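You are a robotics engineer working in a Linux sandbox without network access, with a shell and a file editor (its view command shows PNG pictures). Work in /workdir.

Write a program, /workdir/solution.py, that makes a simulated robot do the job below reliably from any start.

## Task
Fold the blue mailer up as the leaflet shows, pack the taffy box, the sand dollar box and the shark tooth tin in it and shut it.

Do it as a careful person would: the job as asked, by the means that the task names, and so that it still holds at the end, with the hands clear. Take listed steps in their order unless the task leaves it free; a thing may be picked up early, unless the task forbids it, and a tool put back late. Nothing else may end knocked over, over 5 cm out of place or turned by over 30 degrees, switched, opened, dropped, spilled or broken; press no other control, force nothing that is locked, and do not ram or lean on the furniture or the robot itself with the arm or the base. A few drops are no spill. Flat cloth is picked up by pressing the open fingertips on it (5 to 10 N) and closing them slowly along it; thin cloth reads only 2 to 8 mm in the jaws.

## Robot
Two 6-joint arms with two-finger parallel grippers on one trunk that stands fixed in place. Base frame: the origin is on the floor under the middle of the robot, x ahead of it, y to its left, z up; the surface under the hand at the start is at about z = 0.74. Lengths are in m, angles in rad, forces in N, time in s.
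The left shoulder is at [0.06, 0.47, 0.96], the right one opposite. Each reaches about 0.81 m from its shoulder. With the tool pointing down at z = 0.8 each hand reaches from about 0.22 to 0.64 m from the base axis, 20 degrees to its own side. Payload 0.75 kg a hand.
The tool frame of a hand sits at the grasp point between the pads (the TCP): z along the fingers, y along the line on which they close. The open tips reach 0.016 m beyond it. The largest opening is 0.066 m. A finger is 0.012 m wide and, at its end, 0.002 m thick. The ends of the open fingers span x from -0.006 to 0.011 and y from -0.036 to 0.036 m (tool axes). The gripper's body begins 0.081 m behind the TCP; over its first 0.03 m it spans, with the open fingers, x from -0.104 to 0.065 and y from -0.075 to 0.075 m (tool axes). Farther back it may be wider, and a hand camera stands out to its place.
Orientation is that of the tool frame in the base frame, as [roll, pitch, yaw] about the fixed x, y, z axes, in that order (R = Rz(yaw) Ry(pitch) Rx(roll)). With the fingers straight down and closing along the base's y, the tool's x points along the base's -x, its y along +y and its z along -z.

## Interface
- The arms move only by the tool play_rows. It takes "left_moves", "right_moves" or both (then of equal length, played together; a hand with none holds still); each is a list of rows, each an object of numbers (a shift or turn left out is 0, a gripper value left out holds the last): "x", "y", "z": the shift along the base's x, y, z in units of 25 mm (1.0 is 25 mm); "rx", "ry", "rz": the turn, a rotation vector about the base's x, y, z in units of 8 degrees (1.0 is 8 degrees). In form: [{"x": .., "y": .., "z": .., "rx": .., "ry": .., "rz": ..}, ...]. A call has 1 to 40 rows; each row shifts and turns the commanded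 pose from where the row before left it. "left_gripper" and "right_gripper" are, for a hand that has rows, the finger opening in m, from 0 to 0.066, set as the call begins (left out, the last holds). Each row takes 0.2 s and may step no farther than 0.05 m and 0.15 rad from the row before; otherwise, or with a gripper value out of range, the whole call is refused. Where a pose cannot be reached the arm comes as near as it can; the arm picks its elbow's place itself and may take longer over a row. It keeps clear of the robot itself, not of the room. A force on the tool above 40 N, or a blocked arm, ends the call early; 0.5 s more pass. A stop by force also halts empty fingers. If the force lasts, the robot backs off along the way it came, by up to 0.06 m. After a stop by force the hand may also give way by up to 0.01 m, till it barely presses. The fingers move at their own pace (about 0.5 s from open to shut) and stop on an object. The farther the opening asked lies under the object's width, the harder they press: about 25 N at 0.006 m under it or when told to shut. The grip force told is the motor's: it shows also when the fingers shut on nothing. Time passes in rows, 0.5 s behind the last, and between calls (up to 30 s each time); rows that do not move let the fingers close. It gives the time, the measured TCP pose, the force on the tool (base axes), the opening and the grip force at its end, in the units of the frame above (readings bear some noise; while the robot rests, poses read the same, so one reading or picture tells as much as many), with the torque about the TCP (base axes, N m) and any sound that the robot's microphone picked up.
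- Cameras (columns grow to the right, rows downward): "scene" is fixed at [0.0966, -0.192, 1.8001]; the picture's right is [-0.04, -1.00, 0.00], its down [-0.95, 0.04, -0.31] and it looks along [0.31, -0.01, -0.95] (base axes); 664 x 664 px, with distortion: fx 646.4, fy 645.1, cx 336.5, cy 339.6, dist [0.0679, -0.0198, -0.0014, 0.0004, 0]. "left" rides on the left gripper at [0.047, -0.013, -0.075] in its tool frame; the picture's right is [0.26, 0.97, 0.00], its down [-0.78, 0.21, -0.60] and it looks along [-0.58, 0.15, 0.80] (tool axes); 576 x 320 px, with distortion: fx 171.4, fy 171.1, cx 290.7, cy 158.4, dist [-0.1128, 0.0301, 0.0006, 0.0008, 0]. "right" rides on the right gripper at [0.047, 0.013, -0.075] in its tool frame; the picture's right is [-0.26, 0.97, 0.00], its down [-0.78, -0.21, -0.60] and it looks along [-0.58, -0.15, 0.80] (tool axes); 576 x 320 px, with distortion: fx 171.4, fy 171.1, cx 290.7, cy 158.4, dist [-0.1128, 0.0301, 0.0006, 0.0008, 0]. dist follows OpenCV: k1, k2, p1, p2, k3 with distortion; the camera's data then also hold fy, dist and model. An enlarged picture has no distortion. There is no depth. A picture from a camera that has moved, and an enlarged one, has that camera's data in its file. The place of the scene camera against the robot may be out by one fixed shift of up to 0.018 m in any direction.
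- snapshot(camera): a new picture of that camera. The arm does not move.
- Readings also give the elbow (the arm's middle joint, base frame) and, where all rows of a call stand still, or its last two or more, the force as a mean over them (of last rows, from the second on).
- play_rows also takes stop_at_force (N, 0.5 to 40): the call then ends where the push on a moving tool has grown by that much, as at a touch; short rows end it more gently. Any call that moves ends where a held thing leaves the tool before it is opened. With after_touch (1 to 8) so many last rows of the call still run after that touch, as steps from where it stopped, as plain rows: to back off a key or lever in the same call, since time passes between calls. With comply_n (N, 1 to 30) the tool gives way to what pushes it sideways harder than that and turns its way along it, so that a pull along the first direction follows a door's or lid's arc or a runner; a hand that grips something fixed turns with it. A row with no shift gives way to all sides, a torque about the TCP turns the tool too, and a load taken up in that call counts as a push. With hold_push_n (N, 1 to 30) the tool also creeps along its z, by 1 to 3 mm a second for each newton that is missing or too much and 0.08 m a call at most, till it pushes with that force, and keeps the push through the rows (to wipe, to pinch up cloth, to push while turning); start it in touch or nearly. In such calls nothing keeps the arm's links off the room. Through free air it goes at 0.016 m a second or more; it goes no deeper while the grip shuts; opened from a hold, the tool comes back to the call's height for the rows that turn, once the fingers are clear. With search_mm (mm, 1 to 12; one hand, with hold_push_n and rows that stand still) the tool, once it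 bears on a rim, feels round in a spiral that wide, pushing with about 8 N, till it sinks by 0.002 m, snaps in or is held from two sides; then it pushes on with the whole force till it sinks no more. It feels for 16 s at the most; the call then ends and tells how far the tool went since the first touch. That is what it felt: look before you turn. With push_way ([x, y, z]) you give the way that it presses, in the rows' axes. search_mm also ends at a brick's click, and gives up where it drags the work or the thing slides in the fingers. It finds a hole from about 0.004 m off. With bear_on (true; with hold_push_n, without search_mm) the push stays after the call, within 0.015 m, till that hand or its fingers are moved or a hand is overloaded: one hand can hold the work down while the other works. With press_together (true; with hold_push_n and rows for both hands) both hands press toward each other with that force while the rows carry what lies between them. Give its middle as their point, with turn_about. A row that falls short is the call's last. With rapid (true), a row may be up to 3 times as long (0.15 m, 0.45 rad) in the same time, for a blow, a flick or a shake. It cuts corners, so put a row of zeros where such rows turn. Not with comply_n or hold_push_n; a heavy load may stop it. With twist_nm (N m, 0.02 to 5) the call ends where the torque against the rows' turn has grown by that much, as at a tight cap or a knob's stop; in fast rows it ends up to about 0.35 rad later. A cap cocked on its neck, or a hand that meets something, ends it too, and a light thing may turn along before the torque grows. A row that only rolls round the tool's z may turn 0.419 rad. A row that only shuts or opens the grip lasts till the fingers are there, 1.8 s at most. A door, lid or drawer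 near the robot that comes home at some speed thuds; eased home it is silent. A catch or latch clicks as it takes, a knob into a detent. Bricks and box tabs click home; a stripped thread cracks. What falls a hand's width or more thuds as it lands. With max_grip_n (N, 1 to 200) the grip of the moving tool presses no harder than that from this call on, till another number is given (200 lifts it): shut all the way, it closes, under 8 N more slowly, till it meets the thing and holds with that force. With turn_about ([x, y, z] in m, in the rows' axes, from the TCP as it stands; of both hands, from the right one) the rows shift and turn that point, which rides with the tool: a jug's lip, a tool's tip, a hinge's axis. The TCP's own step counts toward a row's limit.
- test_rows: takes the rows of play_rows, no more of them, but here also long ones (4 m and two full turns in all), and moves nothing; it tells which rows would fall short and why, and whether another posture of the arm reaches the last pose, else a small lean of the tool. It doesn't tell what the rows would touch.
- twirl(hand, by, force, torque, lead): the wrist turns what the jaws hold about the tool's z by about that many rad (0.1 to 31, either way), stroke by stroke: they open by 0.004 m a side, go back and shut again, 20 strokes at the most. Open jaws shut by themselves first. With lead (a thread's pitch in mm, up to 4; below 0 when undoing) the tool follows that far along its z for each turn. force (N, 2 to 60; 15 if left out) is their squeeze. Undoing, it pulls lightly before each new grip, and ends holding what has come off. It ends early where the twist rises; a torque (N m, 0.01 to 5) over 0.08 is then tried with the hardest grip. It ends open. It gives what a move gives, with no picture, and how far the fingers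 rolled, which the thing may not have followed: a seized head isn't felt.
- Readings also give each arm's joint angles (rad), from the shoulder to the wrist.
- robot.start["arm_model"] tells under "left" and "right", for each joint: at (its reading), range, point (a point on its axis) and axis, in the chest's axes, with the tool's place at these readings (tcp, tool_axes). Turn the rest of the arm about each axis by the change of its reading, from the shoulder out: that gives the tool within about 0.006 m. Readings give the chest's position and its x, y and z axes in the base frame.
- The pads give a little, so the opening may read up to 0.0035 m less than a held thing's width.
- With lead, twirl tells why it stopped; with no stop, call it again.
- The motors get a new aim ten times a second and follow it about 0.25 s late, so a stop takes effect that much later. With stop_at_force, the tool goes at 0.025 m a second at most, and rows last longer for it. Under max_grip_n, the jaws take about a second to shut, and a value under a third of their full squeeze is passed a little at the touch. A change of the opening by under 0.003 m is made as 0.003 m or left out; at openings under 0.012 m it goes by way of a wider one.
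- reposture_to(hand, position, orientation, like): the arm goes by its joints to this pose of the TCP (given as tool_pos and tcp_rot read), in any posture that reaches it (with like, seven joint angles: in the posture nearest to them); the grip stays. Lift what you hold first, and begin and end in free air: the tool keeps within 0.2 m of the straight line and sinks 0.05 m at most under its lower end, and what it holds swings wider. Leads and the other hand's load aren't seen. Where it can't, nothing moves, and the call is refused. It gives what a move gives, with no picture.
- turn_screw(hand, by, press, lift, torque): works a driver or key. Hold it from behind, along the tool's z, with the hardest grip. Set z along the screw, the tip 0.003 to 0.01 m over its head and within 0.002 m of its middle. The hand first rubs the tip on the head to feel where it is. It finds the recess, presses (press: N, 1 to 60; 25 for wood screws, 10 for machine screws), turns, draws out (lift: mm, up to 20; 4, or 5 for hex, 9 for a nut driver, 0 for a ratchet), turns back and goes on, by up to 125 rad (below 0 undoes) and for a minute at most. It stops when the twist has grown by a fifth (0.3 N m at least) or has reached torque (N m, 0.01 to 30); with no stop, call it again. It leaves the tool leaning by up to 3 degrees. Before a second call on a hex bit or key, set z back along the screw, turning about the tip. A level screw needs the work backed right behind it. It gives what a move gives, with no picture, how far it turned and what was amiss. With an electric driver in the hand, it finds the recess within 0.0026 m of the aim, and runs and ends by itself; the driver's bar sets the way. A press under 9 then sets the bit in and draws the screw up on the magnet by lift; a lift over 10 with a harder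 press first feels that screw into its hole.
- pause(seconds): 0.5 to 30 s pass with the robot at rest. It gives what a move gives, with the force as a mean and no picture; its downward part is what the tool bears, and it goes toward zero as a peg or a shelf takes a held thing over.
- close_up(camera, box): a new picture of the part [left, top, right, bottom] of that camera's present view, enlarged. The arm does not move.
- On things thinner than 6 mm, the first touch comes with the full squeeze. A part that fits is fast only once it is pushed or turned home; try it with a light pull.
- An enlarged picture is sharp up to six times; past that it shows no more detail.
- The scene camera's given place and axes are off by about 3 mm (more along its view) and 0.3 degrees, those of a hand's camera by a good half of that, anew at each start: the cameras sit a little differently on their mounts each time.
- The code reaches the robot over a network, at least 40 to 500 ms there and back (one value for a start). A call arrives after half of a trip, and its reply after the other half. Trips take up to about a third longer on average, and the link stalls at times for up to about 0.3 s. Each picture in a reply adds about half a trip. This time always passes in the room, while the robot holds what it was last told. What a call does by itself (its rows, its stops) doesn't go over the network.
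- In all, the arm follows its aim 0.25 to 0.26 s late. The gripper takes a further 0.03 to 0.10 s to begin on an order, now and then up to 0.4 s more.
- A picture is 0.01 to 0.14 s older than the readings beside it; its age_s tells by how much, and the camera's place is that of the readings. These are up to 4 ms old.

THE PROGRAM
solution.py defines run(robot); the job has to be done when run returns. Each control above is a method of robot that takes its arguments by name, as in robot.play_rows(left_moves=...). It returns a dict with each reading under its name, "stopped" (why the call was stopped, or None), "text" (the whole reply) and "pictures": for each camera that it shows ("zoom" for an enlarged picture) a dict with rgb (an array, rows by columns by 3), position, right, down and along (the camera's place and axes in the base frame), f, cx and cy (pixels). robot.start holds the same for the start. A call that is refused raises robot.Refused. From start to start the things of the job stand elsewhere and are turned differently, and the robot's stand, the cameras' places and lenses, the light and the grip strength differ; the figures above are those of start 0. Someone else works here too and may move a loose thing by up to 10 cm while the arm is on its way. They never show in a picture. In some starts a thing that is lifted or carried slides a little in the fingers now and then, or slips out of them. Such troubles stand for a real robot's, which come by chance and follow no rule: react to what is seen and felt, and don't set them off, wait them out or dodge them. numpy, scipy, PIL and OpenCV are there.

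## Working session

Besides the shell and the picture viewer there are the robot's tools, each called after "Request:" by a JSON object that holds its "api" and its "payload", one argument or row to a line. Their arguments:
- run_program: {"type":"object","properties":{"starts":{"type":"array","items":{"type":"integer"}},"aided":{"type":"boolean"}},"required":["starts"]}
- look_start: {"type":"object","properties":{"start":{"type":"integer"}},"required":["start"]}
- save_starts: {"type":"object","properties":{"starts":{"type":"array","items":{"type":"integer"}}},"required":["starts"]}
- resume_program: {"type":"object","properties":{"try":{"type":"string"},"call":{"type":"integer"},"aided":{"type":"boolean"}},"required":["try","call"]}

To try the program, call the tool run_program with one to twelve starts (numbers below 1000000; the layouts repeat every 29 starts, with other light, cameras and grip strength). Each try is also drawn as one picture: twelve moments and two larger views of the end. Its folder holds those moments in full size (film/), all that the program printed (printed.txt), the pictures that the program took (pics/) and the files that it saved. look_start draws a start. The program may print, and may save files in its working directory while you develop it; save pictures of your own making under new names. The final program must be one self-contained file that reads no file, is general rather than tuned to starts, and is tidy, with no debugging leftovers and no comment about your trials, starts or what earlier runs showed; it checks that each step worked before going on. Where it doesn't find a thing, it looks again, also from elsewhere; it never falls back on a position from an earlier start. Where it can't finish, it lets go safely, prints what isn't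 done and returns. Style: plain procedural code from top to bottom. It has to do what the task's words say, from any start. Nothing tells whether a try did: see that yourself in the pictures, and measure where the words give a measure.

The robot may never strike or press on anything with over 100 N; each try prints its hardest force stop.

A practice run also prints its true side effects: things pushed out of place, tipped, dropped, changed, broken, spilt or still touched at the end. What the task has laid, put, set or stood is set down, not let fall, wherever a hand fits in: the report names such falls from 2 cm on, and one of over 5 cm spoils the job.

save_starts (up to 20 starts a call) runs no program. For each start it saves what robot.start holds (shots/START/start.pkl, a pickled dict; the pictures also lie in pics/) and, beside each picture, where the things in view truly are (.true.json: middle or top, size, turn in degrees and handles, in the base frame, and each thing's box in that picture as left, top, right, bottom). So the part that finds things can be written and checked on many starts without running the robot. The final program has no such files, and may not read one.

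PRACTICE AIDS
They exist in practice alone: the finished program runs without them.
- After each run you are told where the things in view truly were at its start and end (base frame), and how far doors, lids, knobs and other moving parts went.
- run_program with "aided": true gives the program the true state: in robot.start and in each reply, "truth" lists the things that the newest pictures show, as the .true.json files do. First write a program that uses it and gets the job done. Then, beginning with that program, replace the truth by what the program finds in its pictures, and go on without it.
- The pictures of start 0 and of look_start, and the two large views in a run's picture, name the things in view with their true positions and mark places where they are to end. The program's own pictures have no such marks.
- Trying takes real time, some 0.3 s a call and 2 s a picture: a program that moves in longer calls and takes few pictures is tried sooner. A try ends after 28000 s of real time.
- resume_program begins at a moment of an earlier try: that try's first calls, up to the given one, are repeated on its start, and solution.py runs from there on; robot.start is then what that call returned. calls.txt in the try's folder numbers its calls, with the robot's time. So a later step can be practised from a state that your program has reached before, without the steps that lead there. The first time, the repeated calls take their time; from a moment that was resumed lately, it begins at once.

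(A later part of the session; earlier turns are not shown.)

```bash
cd /workdir && for r in 042 046 047 048 049 050; do echo "=== $r"; cut -c1-230 runs/${r}_start219/log.txt | head -70; done; cat lay.py | head -40
```

```text
=== 042
  leant l tip [  1.8 -18.    3.6] goal [ -0. -15.   3.] F [ 4. -5. 27.] w 0.0 box(1 -3 1 y-0 t0) F=52 lFE=-7.2 rFE=-7.2
None box d(1 -3 1) yaw -0 tilt 0 F=51 lFE=-7 rFE=-7
  pried r tip [  0.2 234.6  92.9] goal [  0. 236.  94.] F [ 1.  8. -4.] w 65.9 box(0 -0 1 y-0 t0) B=9.1 F=51 Lid=22 Tuck=6.9 lFE=-7.1 rFE=-7.1
  let go r tip [ -0.3 273.8  24.6] goal [  0. 274.  25.] F [-2. -1.  4.] w 65.9 box(0 -0 1 y-0 t0) F=51 Lid=5.2 lFE=-7.1 rFE=-7.1
  under r tip [ -1.8 246.9   5. ] goal [ -0. 248.   4.] F [8. 2. 5.] w 36.0 box(0 -0 1 y-0 t0) F=51 Lid=6.0 lFE=-7.1 rFE=-7.1
  up r tip [  1.7  91.8 174.5] goal [ -0.  90. 177.] F [11.  9. -3.] w 36.2 box(0 -0 1 y-0 t0) B=62 F=51 Lid=22 Tuck=2.3 lFE=-7.1 rFE=-7.0
  off r tip [ -0.5 223.2 163.6] goal [ -0. 222. 164.] F [-12.  -3.  -3.] w 36.0 box(0 -0 1 y-0 t0) B=27 F=51 Lid=8.5 Tuck=1.4 lFE=-7.1 rFE=-7.0
  up r tip [-1.8 48.8 58.7] goal [-0. 51. 54.] F [6. 8. 6.] w 0.0 box(0 -0 1 y-0 t0) B=94 F=51 Lid=9.5 Tuck=1.4 lFE=-7.0 rFE=-7.0
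CKPT B1 160
  over r tip [ 7.8 32.6 51.7] goal [ 0. 39. 52.] F [7. 8. 6.] w 0.0 box(0 -0 1 y-0 t0) B=112 F=51 Lid=9.4 lFE=-7.0 rFE=-7.0
  over r tip [ 9.8 21.4 45.9] goal [ 0. 28. 48.] F [ 8. 11. 10.] w 0.0 box(0 -0 1 y-0 t0) B=125 F=51 Lid=-9.8 lFE=-7.0 rFE=-7.0
  over r tip [ 9.6 13.3 39.7] goal [-0. 19. 42.] F [ 6. 10. 13.] w 0.0 box(0 -0 1 y-0 t0) B=136 F=51 Lid=-28 lBE=-1.3 lFE=-7.0 rBE=-1.3 rFE=-7.0
  over r tip [ 9.9  8.4 34.1] goal [-0. 13. 36.] F [11. 15. 21.] w 0.0 box(0 -0 1 y-0 t0) B=143 F=51 Lid=-40 lBE=-16 lFE=-7.0 rBE=-16 rFE=-7.0
  over r tip [ 9.7  5.3 29.8] goal [-0.  9. 31.] F [12. 16. 27.] w 0.0 box(0 -0 1 y-0 t0) B=149 F=51 Lid=-48 lBE=-30 lFE=-7.0 rBE=-30 rFE=-7.0
  holder l tip [  0.2 -15.    3.3] goal [ -1. -12.   3.] F [ 3. -7. 25.] w 0.0 box(0 -0 1 y-0 t0) B=149 F=51 Lid=-48 lBE=-30 lFE=-7.0 rBE=-30 rFE=-7.0
  held r tip [10.2  2.4 22.3] goal [-0.  9. 31.] F [-2.  2. 14.] w 0.0 box(0 -0 1 y-0 t0) B=158 F=51 Lid=-61 Tuck=1.2 lBE=-68 lFE=-7.0 rBE=-68
  back r tip [ -1.  251.5  58. ] goal [ -0. 250.  60.] F [-8. -2. -9.] w 0.0 box(0 -0 1 y-0 t0) B=90 F=51 Lid=-32 lBE=-37 lFE=-7.0 rBE=-37 rFE=-7.0
  upright l tip [  0.5 -15.9   3.2] goal [  0. -15.   3.] F [  7. -11.  15.] w 0.0 box(0 -0 1 y-0 t0) B=90 F=71 Lid=-32 lBE=-37 lFE=-14 rBE=-37 rFE=-14
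None box d(0 -0 1) yaw -0 tilt 0 B=90 F=71 Lid=-32 Tuck=1 lBE=-37 lFE=-14 rBE=-37 rFE=-14
CKPT B 171
  grip l tip [ 31.2 -63.   34.6] goal [ 30. -62.  35.] F [ 4. -7.  2.] w 48.2 box(0 0 1 y0 t0) B=90 F=71 Lid=-32 lFE=-14 rBE=-37 rFE=-14
  grip l tip [ 31.1 -51.2  34.6] goal [ 30. -50.  35.] F [  5. -10.   2.] w 25.4 box(0 2 2 y0 t0) B=89 F=76 Lid=-32 lFE=-14 rBE=-37 rFE=-14
  open l tip [ 31.  -50.9  34.6] goal [ 30. -50.  35.] F [  4. -11.   1.] w 50.2 box(0 2 1 y0 t0) B=89 F=78 Lid=-32 lFE=-14 rBE=-37 rFE=-14
=== 046
  hard [84.  -1.1 20.2] F [ 1. -3.  8.] w 8.2 f 33 O 89.9 T 71.1 I 109.1 ears 89.5 89.5 sum 270.1 box(0 -1 2 y0 t0)
  push [83.8 -1.2 19.9] F [-2.  1. 28.] w 8.2 f 33 O 89.9 T 71.6 I 108.6 ears 89.5 89.5 sum 270.1 box(0 -1 2 y0 t0)
  TEXT 244 heard: click
  eased [84.2 -1.3 19.1] F [ 3. -0. 26.] w 8.5 f 20 O 89.7 T 80.2 I 100.1 ears 89.5 89.4 sum 270.0 box(0 -1 2 y0 t0)
  open [81.8  0.6 20.7] F [ 6. -4. -0.] w 24.5 f 0 O 89.6 T 80.9 I 98.3 ears 89.4 89.4 sum 268.8 box(-2 1 2 y0 t0)
  off r tip [85.3 -1.5 97.8] goal [ 85.   0. 100.] F [-1.  0. -7.] w 39.5 box(-2 1 2 y0 t0) B=88 F=89 Lid=-22 Tuck=1.2 lFE=90 rBE=89 rFE=89 rI=98 rO=90 rT=81 rW=1.4
None box d(-2 1 2) yaw 0 tilt 0 B=88 F=89 Lid=-22 lFE=90 rBE=89 rFE=89 rI=98 rO=90 rT=81 rW=1
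CKPT S1 248
None box d(0 0 1) yaw 0 tilt 0 B=88 F=89 lBE=83 lFE=90 rBE=89 rFE=89 rI=98 rO=90 rT=81
  pried l tip [-188.5  -21.7   45.6] goal [-192.  -22.   43.] F [-7. -2. -3.] w 65.9 box(1 -0 1 y-1 t0) B=88 F=89 lFE=90 lI=34 lT=15 rBE=89 rFE=89 rI=98 rO=90 rT=81
  let go l tip [-221.7  -22.8   26.7] goal [-223.  -22.   25.] F [2. 2. 5.] w 65.9 box(1 -0 1 y-1 t0) B=88 F=89 lFE=90 lI=14 lT=1.0 rBE=89 rFE=89 rI=98 rO=90 rT=81
  under l tip [-194.3  -23.7    5.4] goal [-197.  -22.    4.] F [-3. -4.  4.] w 36.0 box(1 -0 1 y-1 t0) B=88 F=89 lFE=90 lI=14 lT=1.0 rBE=89 rFE=89 rI=98 rO=90 rT=81
  up l tip [-74.2 -24.5 102. ] goal [-76. -22. 101.] F [-8. -6.  3.] w 36.0 box(1 -0 1 y-1 t0) B=88 F=89 lFE=90 lI=26 lO=84 lT=9.8 rBE=89 rFE=89 rI=98 rO=90 rT=81
  o85 l tip [-95.4  -1.4  83.7] goal [-97.   0.  81.] F [-7. -7.  4.] w 47.8 box(1 -0 1 y-1 t0) B=88 F=89 lBE=88 lFE=90 lI=17 lO=81 lT=4.0 rBE=89 rFE=89 rI=98 rO=90
CKPT Ol 265
  roll30 l tip [-77.1  -5.1  78.7] goal [-79.   0.  79.] F [-9. -7.  4.] w 47.7 box(1 -0 1 y-1 t0) B=88 F=89 lBE=90 lFE=90 lI=26 lO=90 lT=12 rBE=89 rFE=89 rI=98 rO=90
  roll55 l tip [-69.   -5.4  70.6] goal [-72.   0.  74.] F [-3. -1.  2.] w 48.3 box(1 -0 1 y-1 t0) B=88 F=89 lBE=90 lFE=90 lI=34 lO=90 lT=40 rBE=89 rFE=89 rI=98 rO=90
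  roll80 l tip [-67.6  -5.5  60.8] goal [-67.   0.  65.] F [-7. -5.  7.] w 48.3 box(1 -0 1 y-1 t0) B=88 F=89 lBE=89 lFE=90 lI=31 lO=89 lT=74 rBE=89 rFE=89 rI=98 rO=90
  roll102 l tip [-69.3  -4.7  52.9] goal [-65.  -0.  58.] F [-5. -6.  8.] w 48.3 box(1 -0 1 y-1 t0) B=88 F=89 lBE=89 lFE=90 lI=30 lO=89 lT=98 rBE=89 rFE=89 rI=98 rO=90
  roll108 l tip [-60.8  -3.5  48.1] goal [-56.  -0.  53.] F [-7. -6.  4.] w 48.2 box(1 -0 1 y-1 t0) B=88 F=89 Lid=-22 lBE=89 lFE=89 lI=29 lO=88 lT=98 rT=81 rW=1.4
  roll114 l tip [-51.1  -1.4  41.8] goal [-46.   0.  46.] F [-10.  -6.   4.] w 48.0 box(1 -0 1 y-1 t0) B=88 F=89 Lid=-22 lBE=89 lFE=89 lI=29 lO=88 lT=98 rT=81 rW=1.4
  roll122 l tip [-48.3  -0.3  35.7] goal [-44.   0.  38.] F [-9. -5.  5.] w 48.0 box(1 -0 1 y-1 t0) B=88 F=89 Lid=-22 lBE=89 lFE=89 lI=33 lO=88 lT=98 rT=81 rW=1.4
  roll130 l tip [-46.9   0.4  29.7] goal [-43.   0.  30.] F [-7. -4.  6.] w 48.2 box(1 -0 1 y-1 t0) B=88 F=89 Lid=-22 lBE=89 lFE=89 lI=38 lO=88 lT=98 rT=81 rW=1.4
CKPT Rl 275
  pinch l tip [-81.3  -2.7  23. ] goal [-85.   0.  18.] F [ 2. -2.  9.] w 17.8 box(-1 -2 1 y-1 t0) B=88 F=89 Lid=-22 lBE=89 lFE=89 lI=85 lO=90 lT=82 rT=81 rW=1.4
  hard [-82.2  -1.1  22.6] F [3. 1. 8.] w 8.5 f 17 O 89.9 T 71.0 I 109.1 ears 89.5 89.5 sum 270.0 box(2 -0 2 y-1 t0)
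  TEXT 278 heard: click
  push [-82.6  -1.2  21.6] F [ 0. -2. 25.] w 8.6 f 17 O 89.6 T 81.6 I 98.8 ears 89.4 89.5 sum 270.0 box(2 -0 3 y-1 t1)
  eased [-82.6  -1.3  21.2] F [ 2.  1. 27.] w 8.5 f 24 O 89.6 T 83.4 I 97.1 ears 89.4 89.4 sum 270.1 box(2 -0 2 y-1 t0)
  open [-81.7   2.   22.9] F [-1. -1. -0.] w 24.5 f 0 O 89.5 T 83.5 I 95.7 ears 89.4 89.4 sum 268.7 box(2 2 1 y-1 t0)
  off l tip [-85.2  -1.   99.7] goal [-85.   0. 100.] F [-1. -1. -7.] w 40.5 box(2 2 1 y-1 t0) Lid=-22 lBE=89 lFE=89 lI=96 lO=90 lT=84 rFE=89 rI=98 rT=81 rW=1.4
side box d(2 2 1) yaw -1 tilt 0 F=89 Lid=-22 lBE=89 lFE=89 lI=96 lO=90 lT=84 rFE=89 rI=98 rT=81 rW=1
CKPT S2 283
=== 047
None box d(2 2 2) yaw -1 tilt 0 B=89 F=89 lBE=89 lFE=89 lI=84 lO=90 lT=95 rBE=89 rFE=89 rI=98 rO=90 rT=81
  pinched r tip [ 60.5 105.5 166.8] goal [ 59. 106. 169.] F [ 4. -7.  4.] w 1.8 box(-0 -2 2 y0 t0) B=89 F=89 lFE=89 lI=84 lO=90 rBE=89 rFE=89 rI=98 rO=90 rT=81 rW=1.4
  rolled r tip [ 59.7  68.1 148.9] goal [ 59.  68. 149.] F [ 2. -5.  6.] w 1.8 box(-0 -1 2 y0 t0) B=89 F=89 Lid=-22 Tuck=118 lFE=89 lI=84 rBE=89 rFE=89 rI=98 rO=90 rT=81 rW=-25
  back r tip [ 59.7  78.5 167.4] goal [ 59.  80. 168.] F [ 1. -2. -6.] w 1.8 box(-0 -1 2 y0 t0) B=89 F=89 Lid=-23 Tuck=60 lFE=89 lI=84 rBE=89 rFE=89 rI=98 rO=90 rT=81 rW=-11
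  off r tip [131.9  79.9 165.3] goal [130.  80. 168.] F [-3. 10. -9.] w 19.8 box(-0 -1 2 y0 t0) B=89 F=89 lFE=89 lI=84 lO=90 lT=95 rBE=89 rFE=89 rI=98 rO=90 rT=81 rW=-11
CKPT K 298
None box d(-0 -1 2) yaw 0 tilt 0 B=89 F=89 lFE=89 lI=84 lO=90 lT=95 rBE=89 rFE=89 rI=98 rO=90 rT=81 rW=-11
  wing0 r tip [114.1  74.9  89.6] goal [110.  75.  92.] F [-5. 13. -8.] w 0.0 box(-0 -1 2 y0 t0) B=90 F=89 lFE=89 lI=84 lO=90 lT=95 rBE=89 rFE=89 rI=98 rO=90 rT=81
  wing18 r tip [110.6  50.6  95.8] goal [110.  58.  98.] F [-4. 13. -8.] w 0.0 box(-0 -1 2 y0 t0) B=91 F=89 lFE=89 lI=84 lO=90 lT=95 rBE=90 rFE=89 rI=98 rO=90 rT=81 rW=24
  wing40 r tip [104.   39.9  99.4] goal [106.  47. 102.] F [-2. 13. -8.] w 0.0 box(-0 -1 2 y0 t0) B=91 F=89 lFE=89 lI=84 lO=90 lT=95 rBE=90 rFE=89 rI=98 rO=90 rT=81 rW=44
  wing65 r tip [ 92.1  33.3 105.2] goal [ 94.  39. 106.] F [-2. 10. -9.] w 0.0 box(-0 -1 2 y0 t0) B=91 F=89 lFE=89 lI=84 lO=90 lT=95 rBE=90 rFE=89 rI=98 rO=90 rT=81 rW=66
  wing90 r tip [ 78.1  35.9 108.3] goal [ 79.  39. 109.] F [-2. 10. -8.] w 0.0 box(-0 -1 2 y0 t0) B=91 F=89 Lid=-20 lFE=89 lI=84 lO=90 rBE=90 rFE=89 rI=98 rO=90 rT=81 rW=89
  wing110 r tip [ 71.   45.3 109. ] goal [ 69.  45. 109.] F [-2.  9. -8.] w 0.0 box(-0 -1 1 y0 t0) B=91 F=89 Lid=-26 lFE=89 lI=84 lO=90 rBE=90 rFE=89 rI=98 rO=90 rT=81 rW=105
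  wing130 r tip [ 62.5  53.6 104.9] goal [ 59.  54. 108.] F [ 4. -1.  4.] w 0.0 box(-1 -1 1 y0 t0) B=90 F=89 Lid=-33 lFE=89 lI=84 lO=90 rBE=89 rFE=89 rI=98 rO=90 rT=81 rW=126
  wing150 r tip [56.4 66.5 97.8] goal [ 51.  64. 102.] F [ 8. -8.  6.] w 0.0 box(-1 -1 1 y0 t0) B=89 F=89 Lid=-38 Tuck=60 lFE=89 lI=84 rBE=89 rFE=89 rI=98 rO=90 rT=81 rW=155
  wing166 r tip [53.3 74.  89.3] goal [46. 72. 96.] F [ 6. -8.  7.] w 0.0 box(-1 -1 1 y0 t0) B=88 F=89 Lid=-45 lFE=89 lI=84 lO=90 rBE=89 rFE=89 rI=98 rO=90 rT=81 rW=172
  held r tip [53.2 74.8 88.8] goal [46. 72. 96.] F [ 5. -6.  6.] w 0.0 box(-1 -1 1 y0 t0) B=87 F=89 Lid=-45 lFE=89 lI=84 lO=90 rBE=89 rFE=89 rI=98 rO=90 rT=81 rW=172
  off r tip [127.9  23.4 114.6] goal [125.  24. 117.] F [-5.  8. -8.] w 0.0 box(-1 -1 1 y0 t0) B=89 F=89 lFE=89 lI=84 lO=90 lT=95 rBE=89 rFE=89 rI=98 rO=90 rT=81 rW=100
None box d(-2 -1 2) yaw 0 tilt 1 B=89 F=89 lBE=89 lFE=89 lI=84 lO=90 lT=95 rFE=89 rI=94 rO=89 rT=85
  wing0 l tip [-112.2   75.3   89.2] goal [-110.   75.   92.] F [ 3. 13. -7.] w 0.0 box(-0 -1 2 y0 t0) B=89 F=89 lBE=89 lFE=89 lI=84 lO=90 lT=95 lW=2.6 rFE=89 rI=92 rO=89
  wing18 l tip [-109.5   53.6   95.2] goal [-110.   59.   98.] F [ 1. 13. -8.] w 0.0 box(-0 -1 2 y0 t1) B=90 F=89 lBE=89 lFE=89 lI=84 lO=90 lT=95 lW=22 rFE=89 rI=92 rO=90
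  wing40 l tip [-101.6   40.7  100.3] goal [-106.   47.  102.] F [ 4. 12. -9.] w 0.0 box(-0 -1 2 y0 t0) B=90 F=89 lBE=89 lFE=89 lI=84 lO=90 lT=95 lW=46 rFE=89 rI=92 rO=90
  wing65 l tip [-90.3  34.2 106.3] goal [-94.  39. 106.] F [ 2. 11. -8.] w 0.0 box(-0 -1 2 y0 t0) B=90 F=89 lBE=89 lFE=89 lI=84 lO=90 lT=95 lW=68 rFE=89 rI=92 rO=90
  wing90 l tip [-77.  37. 109.] goal [-79.  39. 109.] F [ 3. 11. -7.] w 0.0 box(-0 -1 2 y0 t0) B=90 F=89 Lid=-21 lBE=89 lFE=89 lI=84 lO=90 lT=95 lW=91 rFE=89 rI=92
  wing110 l tip [-68.8  45.1 109.3] goal [-69.  45. 109.] F [ 3.  9. -8.] w 0.0 box(-0 -1 2 y0 t0) B=90 F=89 Lid=-28 lBE=89 lFE=89 lI=84 lO=90 lT=95 lW=110 rFE=89 rI=92
  wing130 l tip [-57.9  53.  106.1] goal [-59.  54. 108.] F [-2. -1.  4.] w 0.0 box(-0 -1 2 y0 t0) B=90 F=89 Lid=-34 lBE=89 lFE=89 lI=84 lO=90 lT=95 lW=134 rFE=89 rI=92
  wing150 l tip [-52.   64.3  98.7] goal [-51.  64. 102.] F [-8. -8.  7.] w 0.0 box(-0 -1 2 y0 t0) B=90 F=89 Lid=-39 lBE=89 lFE=89 lI=84 lO=90 lT=95 lW=161 rFE=89 rI=92
  wing166 l tip [-50.5  74.   90.4] goal [-46.  72.  96.] F [-7. -8.  7.] w 0.0 box(-0 -1 2 y0 t0) B=89 F=89 Lid=-48 lBE=89 lFE=89 lI=84 lO=90 lT=95 lW=172 rFE=89 rI=92
  held l tip [-50.2  75.4  90.2] goal [-46.  72.  96.] F [-6. -7.  6.] w 0.0 box(1 -1 2 y0 t0) B=88 F=90 Lid=-48 lBE=89 lFE=89 lI=84 lO=90 lT=95 lW=172 rFE=89 rI=92
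  off l tip [-125.    23.8  115.8] goal [-125.   24.  117.] F [ 6. 10. -7.] w 0.0 box(1 -1 2 y0 t0) B=88 F=90 lBE=89 lFE=89 lI=84 lO=90 lT=95 lW=100 rFE=89 rI=91 rO=89
wings box d(1 -1 2) yaw 0 tilt 0 B=89 F=90 Lid=-27 Tuck=60 lBE=89 lFE=89 lI=84 lO=90 lT=95 lW=100 rT=88 rW=100
CKPT Wg 336
  holding r tip [90.1 -1.4 56.9] goal [85. -0. 61.] F [-1.  4. 22.] w 55.8 box(1 -1 2 y0 t0) F=90 lBE=89 lI=84 lO=90 lT=95 lW=100 rBE=90 rFE=90 rI=91 rO=90 rT=88 rW=100
None box d(1 -1 2) yaw 0 tilt 0 F=90 lBE=89 lI=84 lO=90 lT=95 lW=100 rBE=90 rFE=90 rI=91 rO=90 rT=88 rW=100
CKPT H 341
  lid95 l tip [-33.9  43.2 137.5] goal [-35.  49. 142.] F [ 8. 14. -6.] w 0.0 box(-4 -6 2 y4 t0) B=91 F=90 Lid=3.7 Tuck=60 lT=95 lW=100 rBE=90 rFE=90 rI=91 rO=90 rT=88 rW=100
  lid120 l tip [-32.7   5.5 127.9] goal [-35.  15. 133.] F [ 8. 11. -6.] w 0.0 box(-12 -41 2 y23 t0) B=91 F=90 Lid=3.5 Tuck=60 lT=95 lW=100 rBE=90 rFE=89 rI=91 rO=90 rT=88 rW=100
  lid145 l tip [-35.8 -18.8 103.8] goal [-35. -12. 110.] F [ 9. 10. -6.] w 0.0 box(-0 -63 2 y20 t0) B=91 Lid=3.8 Tuck=60 lBE=90 lT=95 lW=100 rBE=90 rFE=89 rI=91 rO=90 rT=88 rW=100
  lid172 l tip [-36.3 -29.9  74. ] goal [-35. -28.  75.] F [-1.  0.  8.] w 0.0 box(6 -77 1 y25 t0) B=91 Lid=6.6 Tuck=61 lBE=90 lT=95 lW=100 rBE=89 rFE=89 rI=91 rO=90 rT=88 rW=100
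  up l tip [-37.   25.4 134.9] goal [-35.  25. 137.] F [ -6. -10.   1.] w 0.0 box(7 -78 2 y24 t0) B=91 F=90 Lid=3.4 Tuck=61 lBE=90 lW=100 rBE=90 rFE=89 rI=91 rO=90 rT=88 rW=100
low box d(7 -78 2) yaw 24 tilt 0 B=91 F=90 Lid=3 Tuck=61 lW=100 rBE=90 rFE=89 rI=91 rO=90 rT=88 rW=100
None box d(7 -78 2) yaw 24 tilt 0 B=91 F=90 Lid=3 Tuck=61 lW=100 rBE=90 rFE=89 rI=91 rO=90 rT=88 rW=100
CKPT Lo 351
  tuck130/61 l tip [ 17.2 -47.9 135.7] goal [ 15. -49. 133.] F [-3.  2.  5.] w 0.0 box(12 -38 1 y12 t0) B=91 Lid=41 Tuck=61 lT=95 lW=100 rBE=90 rFE=89 rI=91 rO=90 rT=88 rW=100
  tuck137/72 l tip [ 12.9 -45.3 111.5] goal [ 15. -55. 113.] F [ 2. -2.  6.] w 0.0 box(12 -38 1 y13 t0) F=90 Lid=52 Tuck=61 lT=95 lW=100 rBE=90 rFE=89 rI=91 rO=90 rT=88 rW=100
  tuck139/88 l tip [ 12.6 -33.9  99.5] goal [ 15. -51. 101.] F [ 1. -2.  7.] w 0.0 box(11 -37 1 y13 t0) B=91 Lid=55 Tuck=58 lT=95 lW=100 rBE=90 rFE=89 rI=92 rO=90 rT=88 rW=100
  tuck141/102 l tip [ 12.8 -23.1  91.4] goal [ 15. -45.  91.] F [ 3. -1.  8.] w 0.0 box(11 -36 1 y13 t0) B=91 Lid=56 Tuck=54 lT=95 lW=100 rBE=90 rFE=89 rI=92 rO=90 rT=88 rW=100
  tuck143/116 l tip [ 13.2 -18.   86.3] goal [ 15. -38.  84.] F [ 1. -4.  9.] w 0.0 box(11 -34 1 y12 t0) B=91 Lid=59 Tuck=45 lT=95 lW=100 rBE=90 rFE=90 rI=92 rO=90 rT=88 rW=100
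  SHORT call 359 left  row 1 (row 1: the arm would meet the robot's body; short by 0.008 m and 0.0 rad)
  tuck150/116 l tip [ 13.8 -17.4  85.8] goal [ 14. -17.  86.] F [-2. -2. 12.] w 0.0 box(11 -34 1 y12 t0) B=91 Lid=60 Tuck=43 lT=95 lW=100 rBE=90 rFE=90 rI=92 rO=90 rT=88 rW=100
  SHORT call 360 left  row 1 (row 1: the arm would meet the robot's body; short by 0.005 m and 0.0 rad)
  tuck157/114 l tip [ 13.8 -17.4  85.7] goal [ 14. -17.  86.] F [-3. -1. 13.] w 0.0 box(11 -34 1 y12 t0) B=91 Lid=60 Tuck=42 lT=95 lW=100 rBE=90 rFE=89 rI=92 rO=90 rT=88 rW=100
  SHORT call 361 left  row 1 (row 1: the arm would meet the robot's body; short by 0.009 m and 0.017 rad)
  let go l tip [ 13.8 -17.4  85.8] goal [ 14. -17.  86.] F [-3. -2. 11.] w 0.0 box(12 -33 1 y12 t0) B=91 Lid=60 Tuck=42 lT=95 lW=100 rBE=90 rFE=89 rI=92 rO=90 rT=88 rW=100
in box d(12 -33 1) yaw 12 tilt 0 B=91 Lid=60 Tuck=42 lT=95 lW=100 rBE=90 rFE=89 rI=92 rO=90 rT=88 rW=100
CKPT In 362
  lid160 l tip [-38.9 -27.4  83. ] goal [-35. -24.  90.] F [-8.  2.  2.] w 0.0 box(1 48 1 y-7 t0) F=90 Tuck=66 lFE=89 lT=95 lW=100 rBE=89 rFE=89 rI=92 rO=90 rT=88 rW=100
  lid170 l tip [-39.9 -28.8  69.4] goal [-35. -28.  77.] F [-8.  2.  3.] w 0.0 box(1 48 1 y-7 t0) F=90 Tuck=66 lFE=89 lT=95 lW=100 rBE=89 rFE=89 rI=92 rO=90 rT=88 rW=100
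  lid178 l tip [-39.3 -27.8  58.8] goal [-35. -29.  65.] F [-1. -1.  4.] w 0.0 box(1 48 1 y-7 t0) F=90 Tuck=66 lFE=89 lT=95 lW=100 rBE=89 rFE=89 rI=92 rO=90 rT=88 rW=100
  lid182 l tip [-39.  -28.6  53.1] goal [-35. -30.  60.] F [-1. -1.  4.] w 0.0 box(1 48 1 y-7 t0) F=90 lFE=89 lI=85 lT=95 lW=100 rBE=89 rFE=89 rI=92 rO=90 rT=88 rW=100
  off l tip [-40.5 -29.5 130.1] goal [-40. -29. 132.] F [-1.  0. -7.] w 0.0 box(1 48 1 y-7 t0) F=90 Lid=33 Tuck=66 lT=95 lW=100 rBE=89 rFE=89 rI=92 rO=90 rT=88 rW=100
end box d(1 48 1) yaw -7 tilt 0 F=90 Lid=33 Tuck=66 lFE=89 lT=95 lW=100 rBE=89 rFE=89 rI=92 rO=90 rT=88 rW=100
=== 048
None box d(1 -1 2) yaw 0 tilt 0 B=89 Lid=-27 Tuck=60 lBE=89 lI=84 lO=90 lT=95 lW=100 rO=90 rT=88 rW=100
  holding r tip [85.8  0.3 59.9] goal [82.  0. 61.] F [-0.  1. 21.] w 12.5 box(0 0 2 y0 t0) B=89 lBE=89 lI=84 lO=90 lT=95 lW=100 rFE=89 rI=91 rO=90 rT=88 rW=100
None box d(0 0 2) yaw 0 tilt 0 B=89 lBE=89 lI=84 lO=90 lT=95 lW=100 rFE=89 rI=91 rO=90 rT=88 rW=100
CKPT H 342
  lid95 l tip [  1.3  26.8 163.3] goal [  0.  34. 168.] F [11. 14. -1.] w 0.0 box(-0 -1 2 y0 t0) B=91 F=90 Lid=9.1 Tuck=60 lT=95 lW=100 rFE=89 rI=91 rO=90 rT=88 rW=100
  lid120 l tip [ -1.  -12.2 147.1] goal [  0. -10. 150.] F [12. 12.  0.] w 0.0 box(-0 -1 1 y0 t0) B=91 F=90 Lid=29 Tuck=63 lT=95 lW=100 rFE=89 rI=91 rO=90 rT=88 rW=100
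  lid145 l tip [ -1.6 -45.2 112.3] goal [  0. -43. 115.] F [ 9.  7. -2.] w 0.0 box(-0 -1 1 y0 t0) B=91 F=90 Lid=55 Tuck=64 lT=95 lW=100 rFE=89 rI=91 rO=90 rT=88 rW=100
  lid172 l tip [ -1.9 -61.   61.4] goal [  0. -57.  66.] F [ 3. -2.  5.] w 0.0 box(-0 -1 2 y0 t0) F=90 Lid=80 Tuck=70 lI=84 lT=95 lW=100 rFE=89 rI=91 rO=90 rT=88 rW=100
  up l tip [ -3.5   4.4 156.2] goal [  0.   3. 158.] F [-9. -9.  0.] w 0.0 box(0 0 2 y0 t0) B=89 F=90 Lid=31 Tuck=66 lT=95 lW=100 rFE=89 rI=91 rO=90 rT=88 rW=100
low box d(0 0 2) yaw 0 tilt 0 B=89 F=90 Lid=31 Tuck=66 lT=95 lW=100 rFE=89 rI=91 rO=90 rT=88 rW=100
None box d(0 0 2) yaw 0 tilt 0 B=89 F=90 Lid=31 Tuck=66 lT=95 lW=100 rFE=89 rI=91 rO=90 rT=88 rW=100
CKPT Lo 352
  tuck120/66 l tip [ 14.  -33.9 146.3] goal [ 15. -35. 146.] F [4. 2. 4.] w 0.0 box(0 0 2 y0 t0) B=89 F=90 Lid=32 Tuck=66 lT=95 lW=100 rFE=89 rI=91 rO=90 rT=88 rW=100
  tuck137/72 l tip [ 11.1 -51.  111.8] goal [ 15. -55. 113.] F [2. 0. 4.] w 0.0 box(0 0 1 y0 t0) B=89 F=90 Lid=49 Tuck=76 lT=95 lW=100 rFE=89 rI=91 rO=90 rT=88 rW=100
  tuck139/88 l tip [ 10.  -48.5  97.5] goal [ 15. -51. 101.] F [ 0. -3.  4.] w 0.0 box(0 0 1 y0 t0) B=90 F=90 Lid=53 Tuck=90 lT=95 lW=100 rFE=89 rI=91 rO=90 rT=88 rW=100
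  tuck141/102 l tip [ 10.2 -42.6  88.2] goal [ 15. -45.  91.] F [-8. -8.  8.] w 0.0 box(0 0 2 y0 t0) F=90 Lid=56 Tuck=109 lI=84 lT=95 lW=100 rFE=89 rI=91 rO=90 rT=88 rW=100
  tuck143/116 l tip [ 12.6 -36.3  84.3] goal [ 15. -38.  84.] F [ -7. -11.   8.] w 0.0 box(0 0 2 y0 t0) B=87 F=90 Lid=54 Tuck=116 lT=95 lW=100 rFE=89 rI=91 rO=90 rT=88 rW=100
  tuck150/116 l tip [ 13.6 -36.5  75.8] goal [ 15. -40.  73.] F [ 4. -5.  4.] w 0.0 box(0 1 1 y-1 t0) B=86 F=90 Lid=59 Tuck=116 lT=95 lW=100 rFE=89 rI=91 rO=90 rT=88 rW=100
  tuck157/114 l tip [ 12.9 -39.4  62.3] goal [ 15. -43.  61.] F [ 0. -6.  4.] w 0.0 box(0 1 1 y-1 t0) F=90 Lid=66 Tuck=116 lI=84 lT=95 lW=100 rFE=89 rI=91 rO=90 rT=88 rW=100
  SHORT call 362 left  row 4 (row 4: the arm can't take that pose from this posture; short by 0.008 m and 0.07 rad)
  let go l tip [  9.1 -40.2  59.2] goal [  9. -40.  59.] F [ 6. -5. -3.] w 0.0 box(0 3 1 y-2 t0) F=90 Lid=65 Tuck=112 lI=84 lT=95 lW=100 rFE=89 rI=91 rO=90 rT=88 rW=100
in box d(0 3 1) yaw -2 tilt 0 F=90 Lid=65 Tuck=112 lI=84 lT=95 lW=100 rFE=89 rI=91 rO=90 rT=88 rW=100
CKPT In 363
  lid160 l tip [ -0.6 -37.8  81.6] goal [  0. -27.  90.] F [2. 2. 6.] w 0.0 box(2 12 2 y-8 t0) F=90 Lid=46 Tuck=108 lI=84 lT=95 lW=100 rFE=89 rI=91 rO=90 rT=88 rW=100
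  lid170 l tip [ -1.4 -42.   68.1] goal [  0. -31.  76.] F [ 2. -1.  7.] w 0.0 box(2 12 1 y-8 t0) F=90 Lid=54 Tuck=106 lI=84 lT=95 lW=100 rFE=89 rI=91 rO=90 rT=88 rW=100
  lid178 l tip [ -1.7 -43.9  56.9] goal [  0. -32.  64.] F [-1. -2.  7.] w 0.0 box(2 14 2 y-9 t0) F=90 Lid=62 Tuck=101 lI=84 lT=95 lW=100 rFE=89 rI=91 rO=90 rT=88 rW=100
  lid182 l tip [ -1.5 -44.3  52.7] goal [  0. -33.  59.] F [-2. -5.  9.] w 0.0 box(3 15 1 y-10 t0) F=90 Lid=63 Tuck=100 lI=84 lT=95 lW=100 rFE=89 rI=91 rO=90 rT=88 rW=100
  off l tip [ -1.1 -46.  129.4] goal [ -1. -44. 132.] F [ 0.  0. -7.] w 0.0 box(3 15 2 y-10 t0) B=89 F=90 Lid=35 Tuck=68 lT=95 lW=100 rFE=89 rI=91 rO=90 rT=88 rW=100
end box d(3 15 2) yaw -10 tilt 1 F=90 Lid=35 Tuck=66 lFE=89 lT=95 lW=100 rFE=89 rI=91 rO=90 rT=88 rW=100
=== 049
  lid95 l tip [  0.4  28.1 163.5] goal [  0.  34. 169.] F [11. 15. -2.] w 0.0 box(-0 -1 2 y0 t0) B=91 F=90 Lid=8.0 Tuck=61 lT=95 lW=100 rFE=89 rI=91 rO=90 rT=88 rW=100
  lid120 l tip [ -1.3 -12.7 147.5] goal [  0. -10. 151.] F [11. 11. -1.] w 0.0 box(-0 -1 1 y0 t0) B=91 F=90 Lid=30 Tuck=62 lT=95 lW=100 rFE=89 rI=91 rO=90 rT=88 rW=100
  lid145 l tip [ -1.1 -45.8 111.9] goal [  0. -43. 116.] F [1. 2. 7.] w 0.0 box(-0 -1 2 y0 t0) B=91 F=90 Lid=56 Tuck=63 lT=95 lW=100 rFE=89 rI=91 rO=90 rT=88 rW=100
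  lid172 l tip [ -1.  -62.5  62.8] goal [  0. -58.  66.] F [ 3. -1.  4.] w 0.0 box(-0 -1 2 y0 t0) F=90 Lid=74 Tuck=84 lI=84 lT=95 lW=100 rFE=89 rI=91 rO=90 rT=88 rW=100
  up l tip [  1.1  -2.3 157.7] goal [  0.   3. 159.] F [ -9. -10.   1.] w 0.0 box(0 0 1 y0 t0) B=88 F=90 Tuck=94 lT=95 lW=100 rFE=89 rI=91 rO=90 rT=88 rW=100
None box d(0 0 1) yaw 0 tilt 0 B=88 F=90 Tuck=93 lT=95 lW=100 rFE=89 rI=91 rO=90 rT=88 rW=100
CKPT Lo 351
  tuck122/93 l tip [ -1.4 -31.1 123.1] goal [  0. -32. 124.] F [16.  9. -1.] w 57.0 box(0 0 2 y0 t0) B=89 F=90 Lid=22 Tuck=66 lT=95 lW=100 rFE=89 rI=91 rO=90 rT=88 rW=100
  tuck135/76 l tip [ -5.5 -44.3 110.7] goal [  0. -51. 113.] F [ 9.  4. -4.] w 57.1 box(0 0 2 y0 t0) B=90 F=90 Lid=32 Tuck=66 lT=95 lW=100 rFE=89 rI=91 rO=90 rT=88 rW=100
  tuck138/90 l tip [ -5.4 -38.9 101.3] goal [  0. -48. 100.] F [-5. -4.  7.] w 57.9 box(0 0 1 y0 t0) B=90 F=90 Lid=32 Tuck=71 lT=95 lW=100 rFE=89 rI=91 rO=90 rT=88 rW=100
  STOP call 357 stopped in row 1 (left hand): the held thing left the tool; the commanded pose is now the measured one
  tuck141/103 l tip [ -7.7 -24.4  89.9] goal [ -8. -24.  90.] F [-1. -0.  0.] w 56.6 box(0 0 1 y0 t0) B=90 F=90 Lid=25 Tuck=66 lT=95 lW=100 rFE=90 rI=91 rO=90 rT=88 rW=100
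  tuck143/116 l tip [ -8.1 -11.8  94.1] goal [ -0. -36.  84.] F [-13.  -6.   1.] w 56.6 box(0 0 1 y0 t0) B=90 F=90 Lid=22 Tuck=66 lT=95 lW=100 rFE=90 rI=91 rO=90 rT=88 rW=100
  tuck150/116 l tip [ -7.5 -13.6  84.5] goal [ -0. -38.  73.] F [3. 1. 4.] w 56.6 box(0 0 1 y0 t0) B=90 F=90 Lid=22 Tuck=66 lT=95 lW=100 rFE=90 rI=91 rO=90 rT=88 rW=100
  tuck157/114 l tip [ -7.  -17.3  73.3] goal [ -0. -41.  61.] F [3. 2. 5.] w 56.6 box(0 0 1 y0 t0) B=90 F=90 Lid=27 Tuck=66 lT=95 lW=100 rFE=90 rI=91 rO=90 rT=88 rW=100
  lid82 l tip [-1.1  6.2 93.5] goal [ 0. -2. 82.] F [12.  7. -2.] w 57.1 box(-2 -25 1 y-1 t0) B=91 F=90 Lid=30 Tuck=60 lT=95 lW=100 rFE=89 rI=91 rO=90 rT=88 rW=100
  lid80 l tip [-2.1 -3.3 91.9] goal [  0. -12.  80.] F [12.  6.  0.] w 57.3 box(-3 -35 1 y-2 t0) B=91 F=90 Lid=31 Tuck=58 lT=95 lW=100 rFE=89 rI=91 rO=90 rT=88 rW=100
  lid72 l tip [-1.3 -5.1 89.5] goal [  0. -20.  72.] F [-4.  1. 15.] w 58.4 box(-3 -35 1 y-2 t0) B=91 F=90 Lid=33 Tuck=58 lT=95 lW=100 rFE=89 rI=91 rO=90 rT=88 rW=100
  lid64 l tip [-1.1 -4.2 87.8] goal [  0. -22.  64.] F [ 1.  4. 18.] w 58.4 box(-3 -36 1 y-2 t0) B=91 F=90 Lid=34 Tuck=60 lT=95 lW=100 rFE=89 rI=91 rO=90 rT=88 rW=100
  lid59 l tip [-0.6 -3.8 86.7] goal [  0. -22.  59.] F [-2.  2. 22.] w 58.9 box(-3 -36 1 y-2 t0) B=91 F=90 Lid=34 Tuck=61 lT=95 lW=100 rFE=89 rI=91 rO=90 rT=88 rW=100
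  held l tip [-0.7 -3.7 86.1] goal [  0. -22.  59.] F [-4.  1. 23.] w 59.0 box(-3 -36 1 y-2 t0) B=91 F=90 Lid=34 Tuck=62 lT=95 lW=100 rFE=89 rI=91 rO=90 rT=88 rW=100
  STOP call 367 stopped in row 2 (left hand): the held thing left the tool; the commanded pose is now the measured one
  off l tip [ -1.4 -28.4 162.9] goal [ -5. -30. 154.] F [ 0.  0. -7.] w 55.7 box(-5 -35 4 y-3 t2) B=91 F=90 Lid=18 Tuck=59 lT=95 lW=100 rFE=89 rI=91 rO=90 rT=88 rW=100
in box d(-5 -35 4) yaw -3 tilt 2 B=91 F=90 Lid=18 Tuck=59 lT=95 lW=100 rFE=89 rI=91 rO=90 rT=88 rW=100
CKPT In 369
end box d(-6 -32 3) yaw -1 tilt 2 B=90 F=90 Lid=18 Tuck=59 lT=95 lW=100 rFE=89 rI=91 rO=90 rT=88 rW=100
=== 050
  lid95 l tip [  2.5  45.5 146.6] goal [  0.  52. 148.] F [12. 16. -3.] w 0.0 box(-0 -1 2 y0 t0) B=91 F=90 Lid=6.3 Tuck=60 lT=95 lW=100 rFE=89 rI=91 rO=90 rT=88 rW=100
  lid120 l tip [  0.9   9.5 134.7] goal [  0.  13. 136.] F [12. 13. -1.] w 0.0 box(-0 -1 2 y0 t0) B=91 F=90 Lid=31 Tuck=60 lT=95 lW=100 rFE=89 rI=91 rO=90 rT=88 rW=100
  lid145 l tip [ -1.5 -16.8 107.3] goal [  0. -15. 111.] F [9. 9. 2.] w 0.0 box(-0 -1 1 y0 t0) B=91 F=90 Lid=56 Tuck=60 lT=95 lW=100 rFE=89 rI=91 rO=90 rT=88 rW=100
  lid175 l tip [ -2.5 -30.8  68.5] goal [  0. -32.  70.] F [3. 2. 6.] w 0.0 box(-0 -1 1 y0 t0) F=90 Lid=84 Tuck=58 lFE=89 lT=95 lW=100 rFE=89 rI=91 rO=90 rT=88 rW=100
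  up l tip [ -2.6  44.6 144.9] goal [  0.  44. 147.] F [ -9. -11.   0.] w 0.0 box(-0 -1 2 y0 t0) B=91 F=90 Lid=51 Tuck=55 lT=95 lW=100 rFE=89 rI=91 rO=90 rT=88 rW=100
None box d(-0 -1 2) yaw 0 tilt 0 B=91 F=90 Lid=51 Tuck=55 lI=84 lW=100 rFE=89 rI=91 rO=90 rT=88 rW=100
CKPT Lo 352
  tuck143/55 l tip [ -0.9 -63.7 106.8] goal [  0. -63. 109.] F [-3. -0.  2.] w 57.3 box(0 0 2 y0 t0) B=91 F=90 Lid=54 Tuck=58 lT=95 lW=100 rFE=89 rI=91 rO=90 rT=88 rW=100
  tuck135/76 l tip [ -1.8 -51.5 109.5] goal [  0. -51. 113.] F [-13.  -7.   0.] w 57.4 box(0 0 2 y0 t0) B=90 F=90 Lid=50 Tuck=73 lT=95 lW=100 rFE=89 rI=91 rO=90 rT=88 rW=100
  tuck138/90 l tip [ -2.4 -46.2  97.7] goal [  0. -48. 100.] F [ 3. -2.  5.] w 57.4 box(0 0 1 y0 t0) B=90 F=90 Lid=53 Tuck=93 lT=95 lW=100 rFE=89 rI=91 rO=90 rT=88 rW=100
  tuck141/103 l tip [ -2.5 -43.5  86.1] goal [  0. -43.  90.] F [-9. -9.  3.] w 57.4 box(0 0 1 y0 t0) B=90 F=90 Lid=58 Tuck=105 lT=95 lW=100 rFE=89 rI=91 rO=90 rT=88 rW=100
  tuck143/116 l tip [ -7.4 -22.3  84.2] goal [  0. -36.  84.] F [-10.  -8.   3.] w 57.6 box(2 17 2 y-11 t0) B=89 F=90 Lid=60 Tuck=109 lT=95 lW=100 rFE=89 rI=91 rO=90 rT=88 rW=100
  tuck150/116 l tip [ -7.8 -24.2  72.8] goal [  0. -38.  73.] F [ 2. -1.  6.] w 57.4 box(2 17 2 y-11 t0) B=89 F=90 Lid=67 Tuck=110 lT=95 lW=100 rFE=89 rI=91 rO=90 rT=88 rW=100
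  tuck157/114 l tip [ -8.2 -27.   60.5] goal [  0. -41.  61.] F [ 2. -1.  5.] w 57.4 box(2 17 2 y-11 t0) B=89 F=90 Lid=74 Tuck=105 lT=95 lW=100 rFE=89 rI=91 rO=90 rT=88 rW=100
  lid82 l tip [-4.4  0.1 78. ] goal [-0. -2. 82.] F [15.  8. -3.] w 57.4 box(2 17 2 y-11 t0) F=90 Lid=76 Tuck=100 lFE=89 lT=95 lW=100 rFE=89 rI=91 rO=90 rT=88 rW=100
  lid80 l tip [-4.1 -9.3 74.4] goal [ -0. -12.  80.] F [14.  7. -4.] w 57.4 box(2 17 2 y-11 t0) F=90 Lid=80 Tuck=98 lFE=89 lT=95 lW=100 rFE=89 rI=91 rO=90 rT=88 rW=100
  lid72 l tip [ -5.3 -16.3  66.2] goal [ -0. -20.  72.] F [4. 2. 5.] w 57.6 box(2 17 1 y-11 t0) F=90 Lid=86 Tuck=94 lFE=89 lT=95 lW=100 rFE=89 rI=91 rO=90 rT=88 rW=100
  lid64 l tip [ -6.1 -19.7  57.2] goal [ -0. -22.  64.] F [5. 2. 6.] w 57.6 box(2 17 1 y-11 t0) F=89 Lid=92 Tuck=88 lFE=89 lT=95 lW=100 rFE=89 rI=91 rO=90 rT=88 rW=100
  lid59 l tip [ -6.  -19.6  57.1] goal [ -0. -22.  59.] F [-6. -2. 12.] w 57.6 box(2 17 1 y-11 t0) F=89 Lid=92 Tuck=88 lFE=89 lT=95 lW=100 rFE=89 rI=91 rO=90 rT=88 rW=100
  held l tip [ -5.9 -19.6  57. ] goal [ -0. -22.  59.] F [-5. -1. 14.] w 57.8 box(3 17 1 y-11 t0) F=89 Lid=92 Tuck=88 lFE=89 lT=95 lW=100 rFE=89 rI=91 rO=90 rT=88 rW=100
  off l tip [-11.5 -47.3 124.2] goal [-11. -46. 126.] F [ 0. -1. -6.] w 57.3 box(3 17 2 y-11 t0) B=91 F=89 Lid=92 Tuck=88 lFE=89 lT=95 rFE=89 rI=91 rO=90 rT=88 rW=100
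in box d(3 17 2) yaw -11 tilt 0 B=91 F=89 Lid=92 Tuck=88 lFE=89 lT=95 rFE=89 rI=91 rO=90 rT=88 rW=100
CKPT In 370
end box d(4 17 2) yaw -11 tilt 0 F=89 Lid=92 Tuck=88 lFE=89 lT=95 lW=100 rFE=89 rI=91 rO=90 rT=88 rW=100
import json,numpy as np,cv2,pickle
exec(open('core.py').read()); exec(open('see.py').read())
W=260; ims=[]
def px(p): return (int(W/2-p[1]*W/1.1),int(W*.8-p[0]*W/1.1+W*.0))
for s in range(29):
    T={}
    import glob
    for f in glob.glob(f'shots/{s}/pics/*.true.json'):
        d=json.load(open(f)); d=d if isinstance(d,list) else d.get('things',d)
        for x in d: T[x['name']]=x
    im=np.full((int(W*.8),W,3),255,np.uint8)
    m=T.get('blue mailer')
    if m:
        c=np.array(m['centre'][:2]); R=about('z',m['yaw'])[:2,:2]
        P=np.r_[HALF,HALF[::-1]*[-1,1]]@R.T+c
        cv2.fillPoly(im,[np.array([px(p) for p in P])],(200,140,60))
    o=[s,np.round(m['centre'][:2],2) if m else None,m['yaw'] if m else None]
    for n,sz,col in (('taffy box',(.11,.045),(180,120,255)),('sand dollar box',(.052,.052),(120,120,120)),('shark tooth tin',(.053,.053),(0,200,230))):
        if n in T:
            t=T[n]; R=about('z',t.get('yaw',0))[:2,:2]; P=np.array([[1,1],[1,-1],[-1,-1],[-1,1]])*sz/2@R.T+t['centre'][:2]
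            cv2.fillPoly(im,[np.array([px(p) for p in P])],col)
    others=[n for n in T if not n.startswith('blue mailer') and n not in('taffy box','sand dollar box','shark tooth tin') and 'goal' not in n]
    for y in (.47,-.47): cv2.circle(im,px((.06,y)),int(.6*W/1.1),(0,0,255),1)
    cv2.line(im,px((.2,1)),px((.2,-1)),(0,0,0),1)
    cv2.putText(im,str(s),(3,14),0,.5,(0,0,0),1); cv2.rectangle(im,(0,0),(W-1,int(W*.8)-1),(0,0,0),1); ims.append(im)
    if others: print(s,others)
ims.append(np.zeros_like(ims[0]))
cv2.imwrite('m0.png',np.vstack([np.hstack(ims[i:i+6]) for i in range(0,30,6)]))
```

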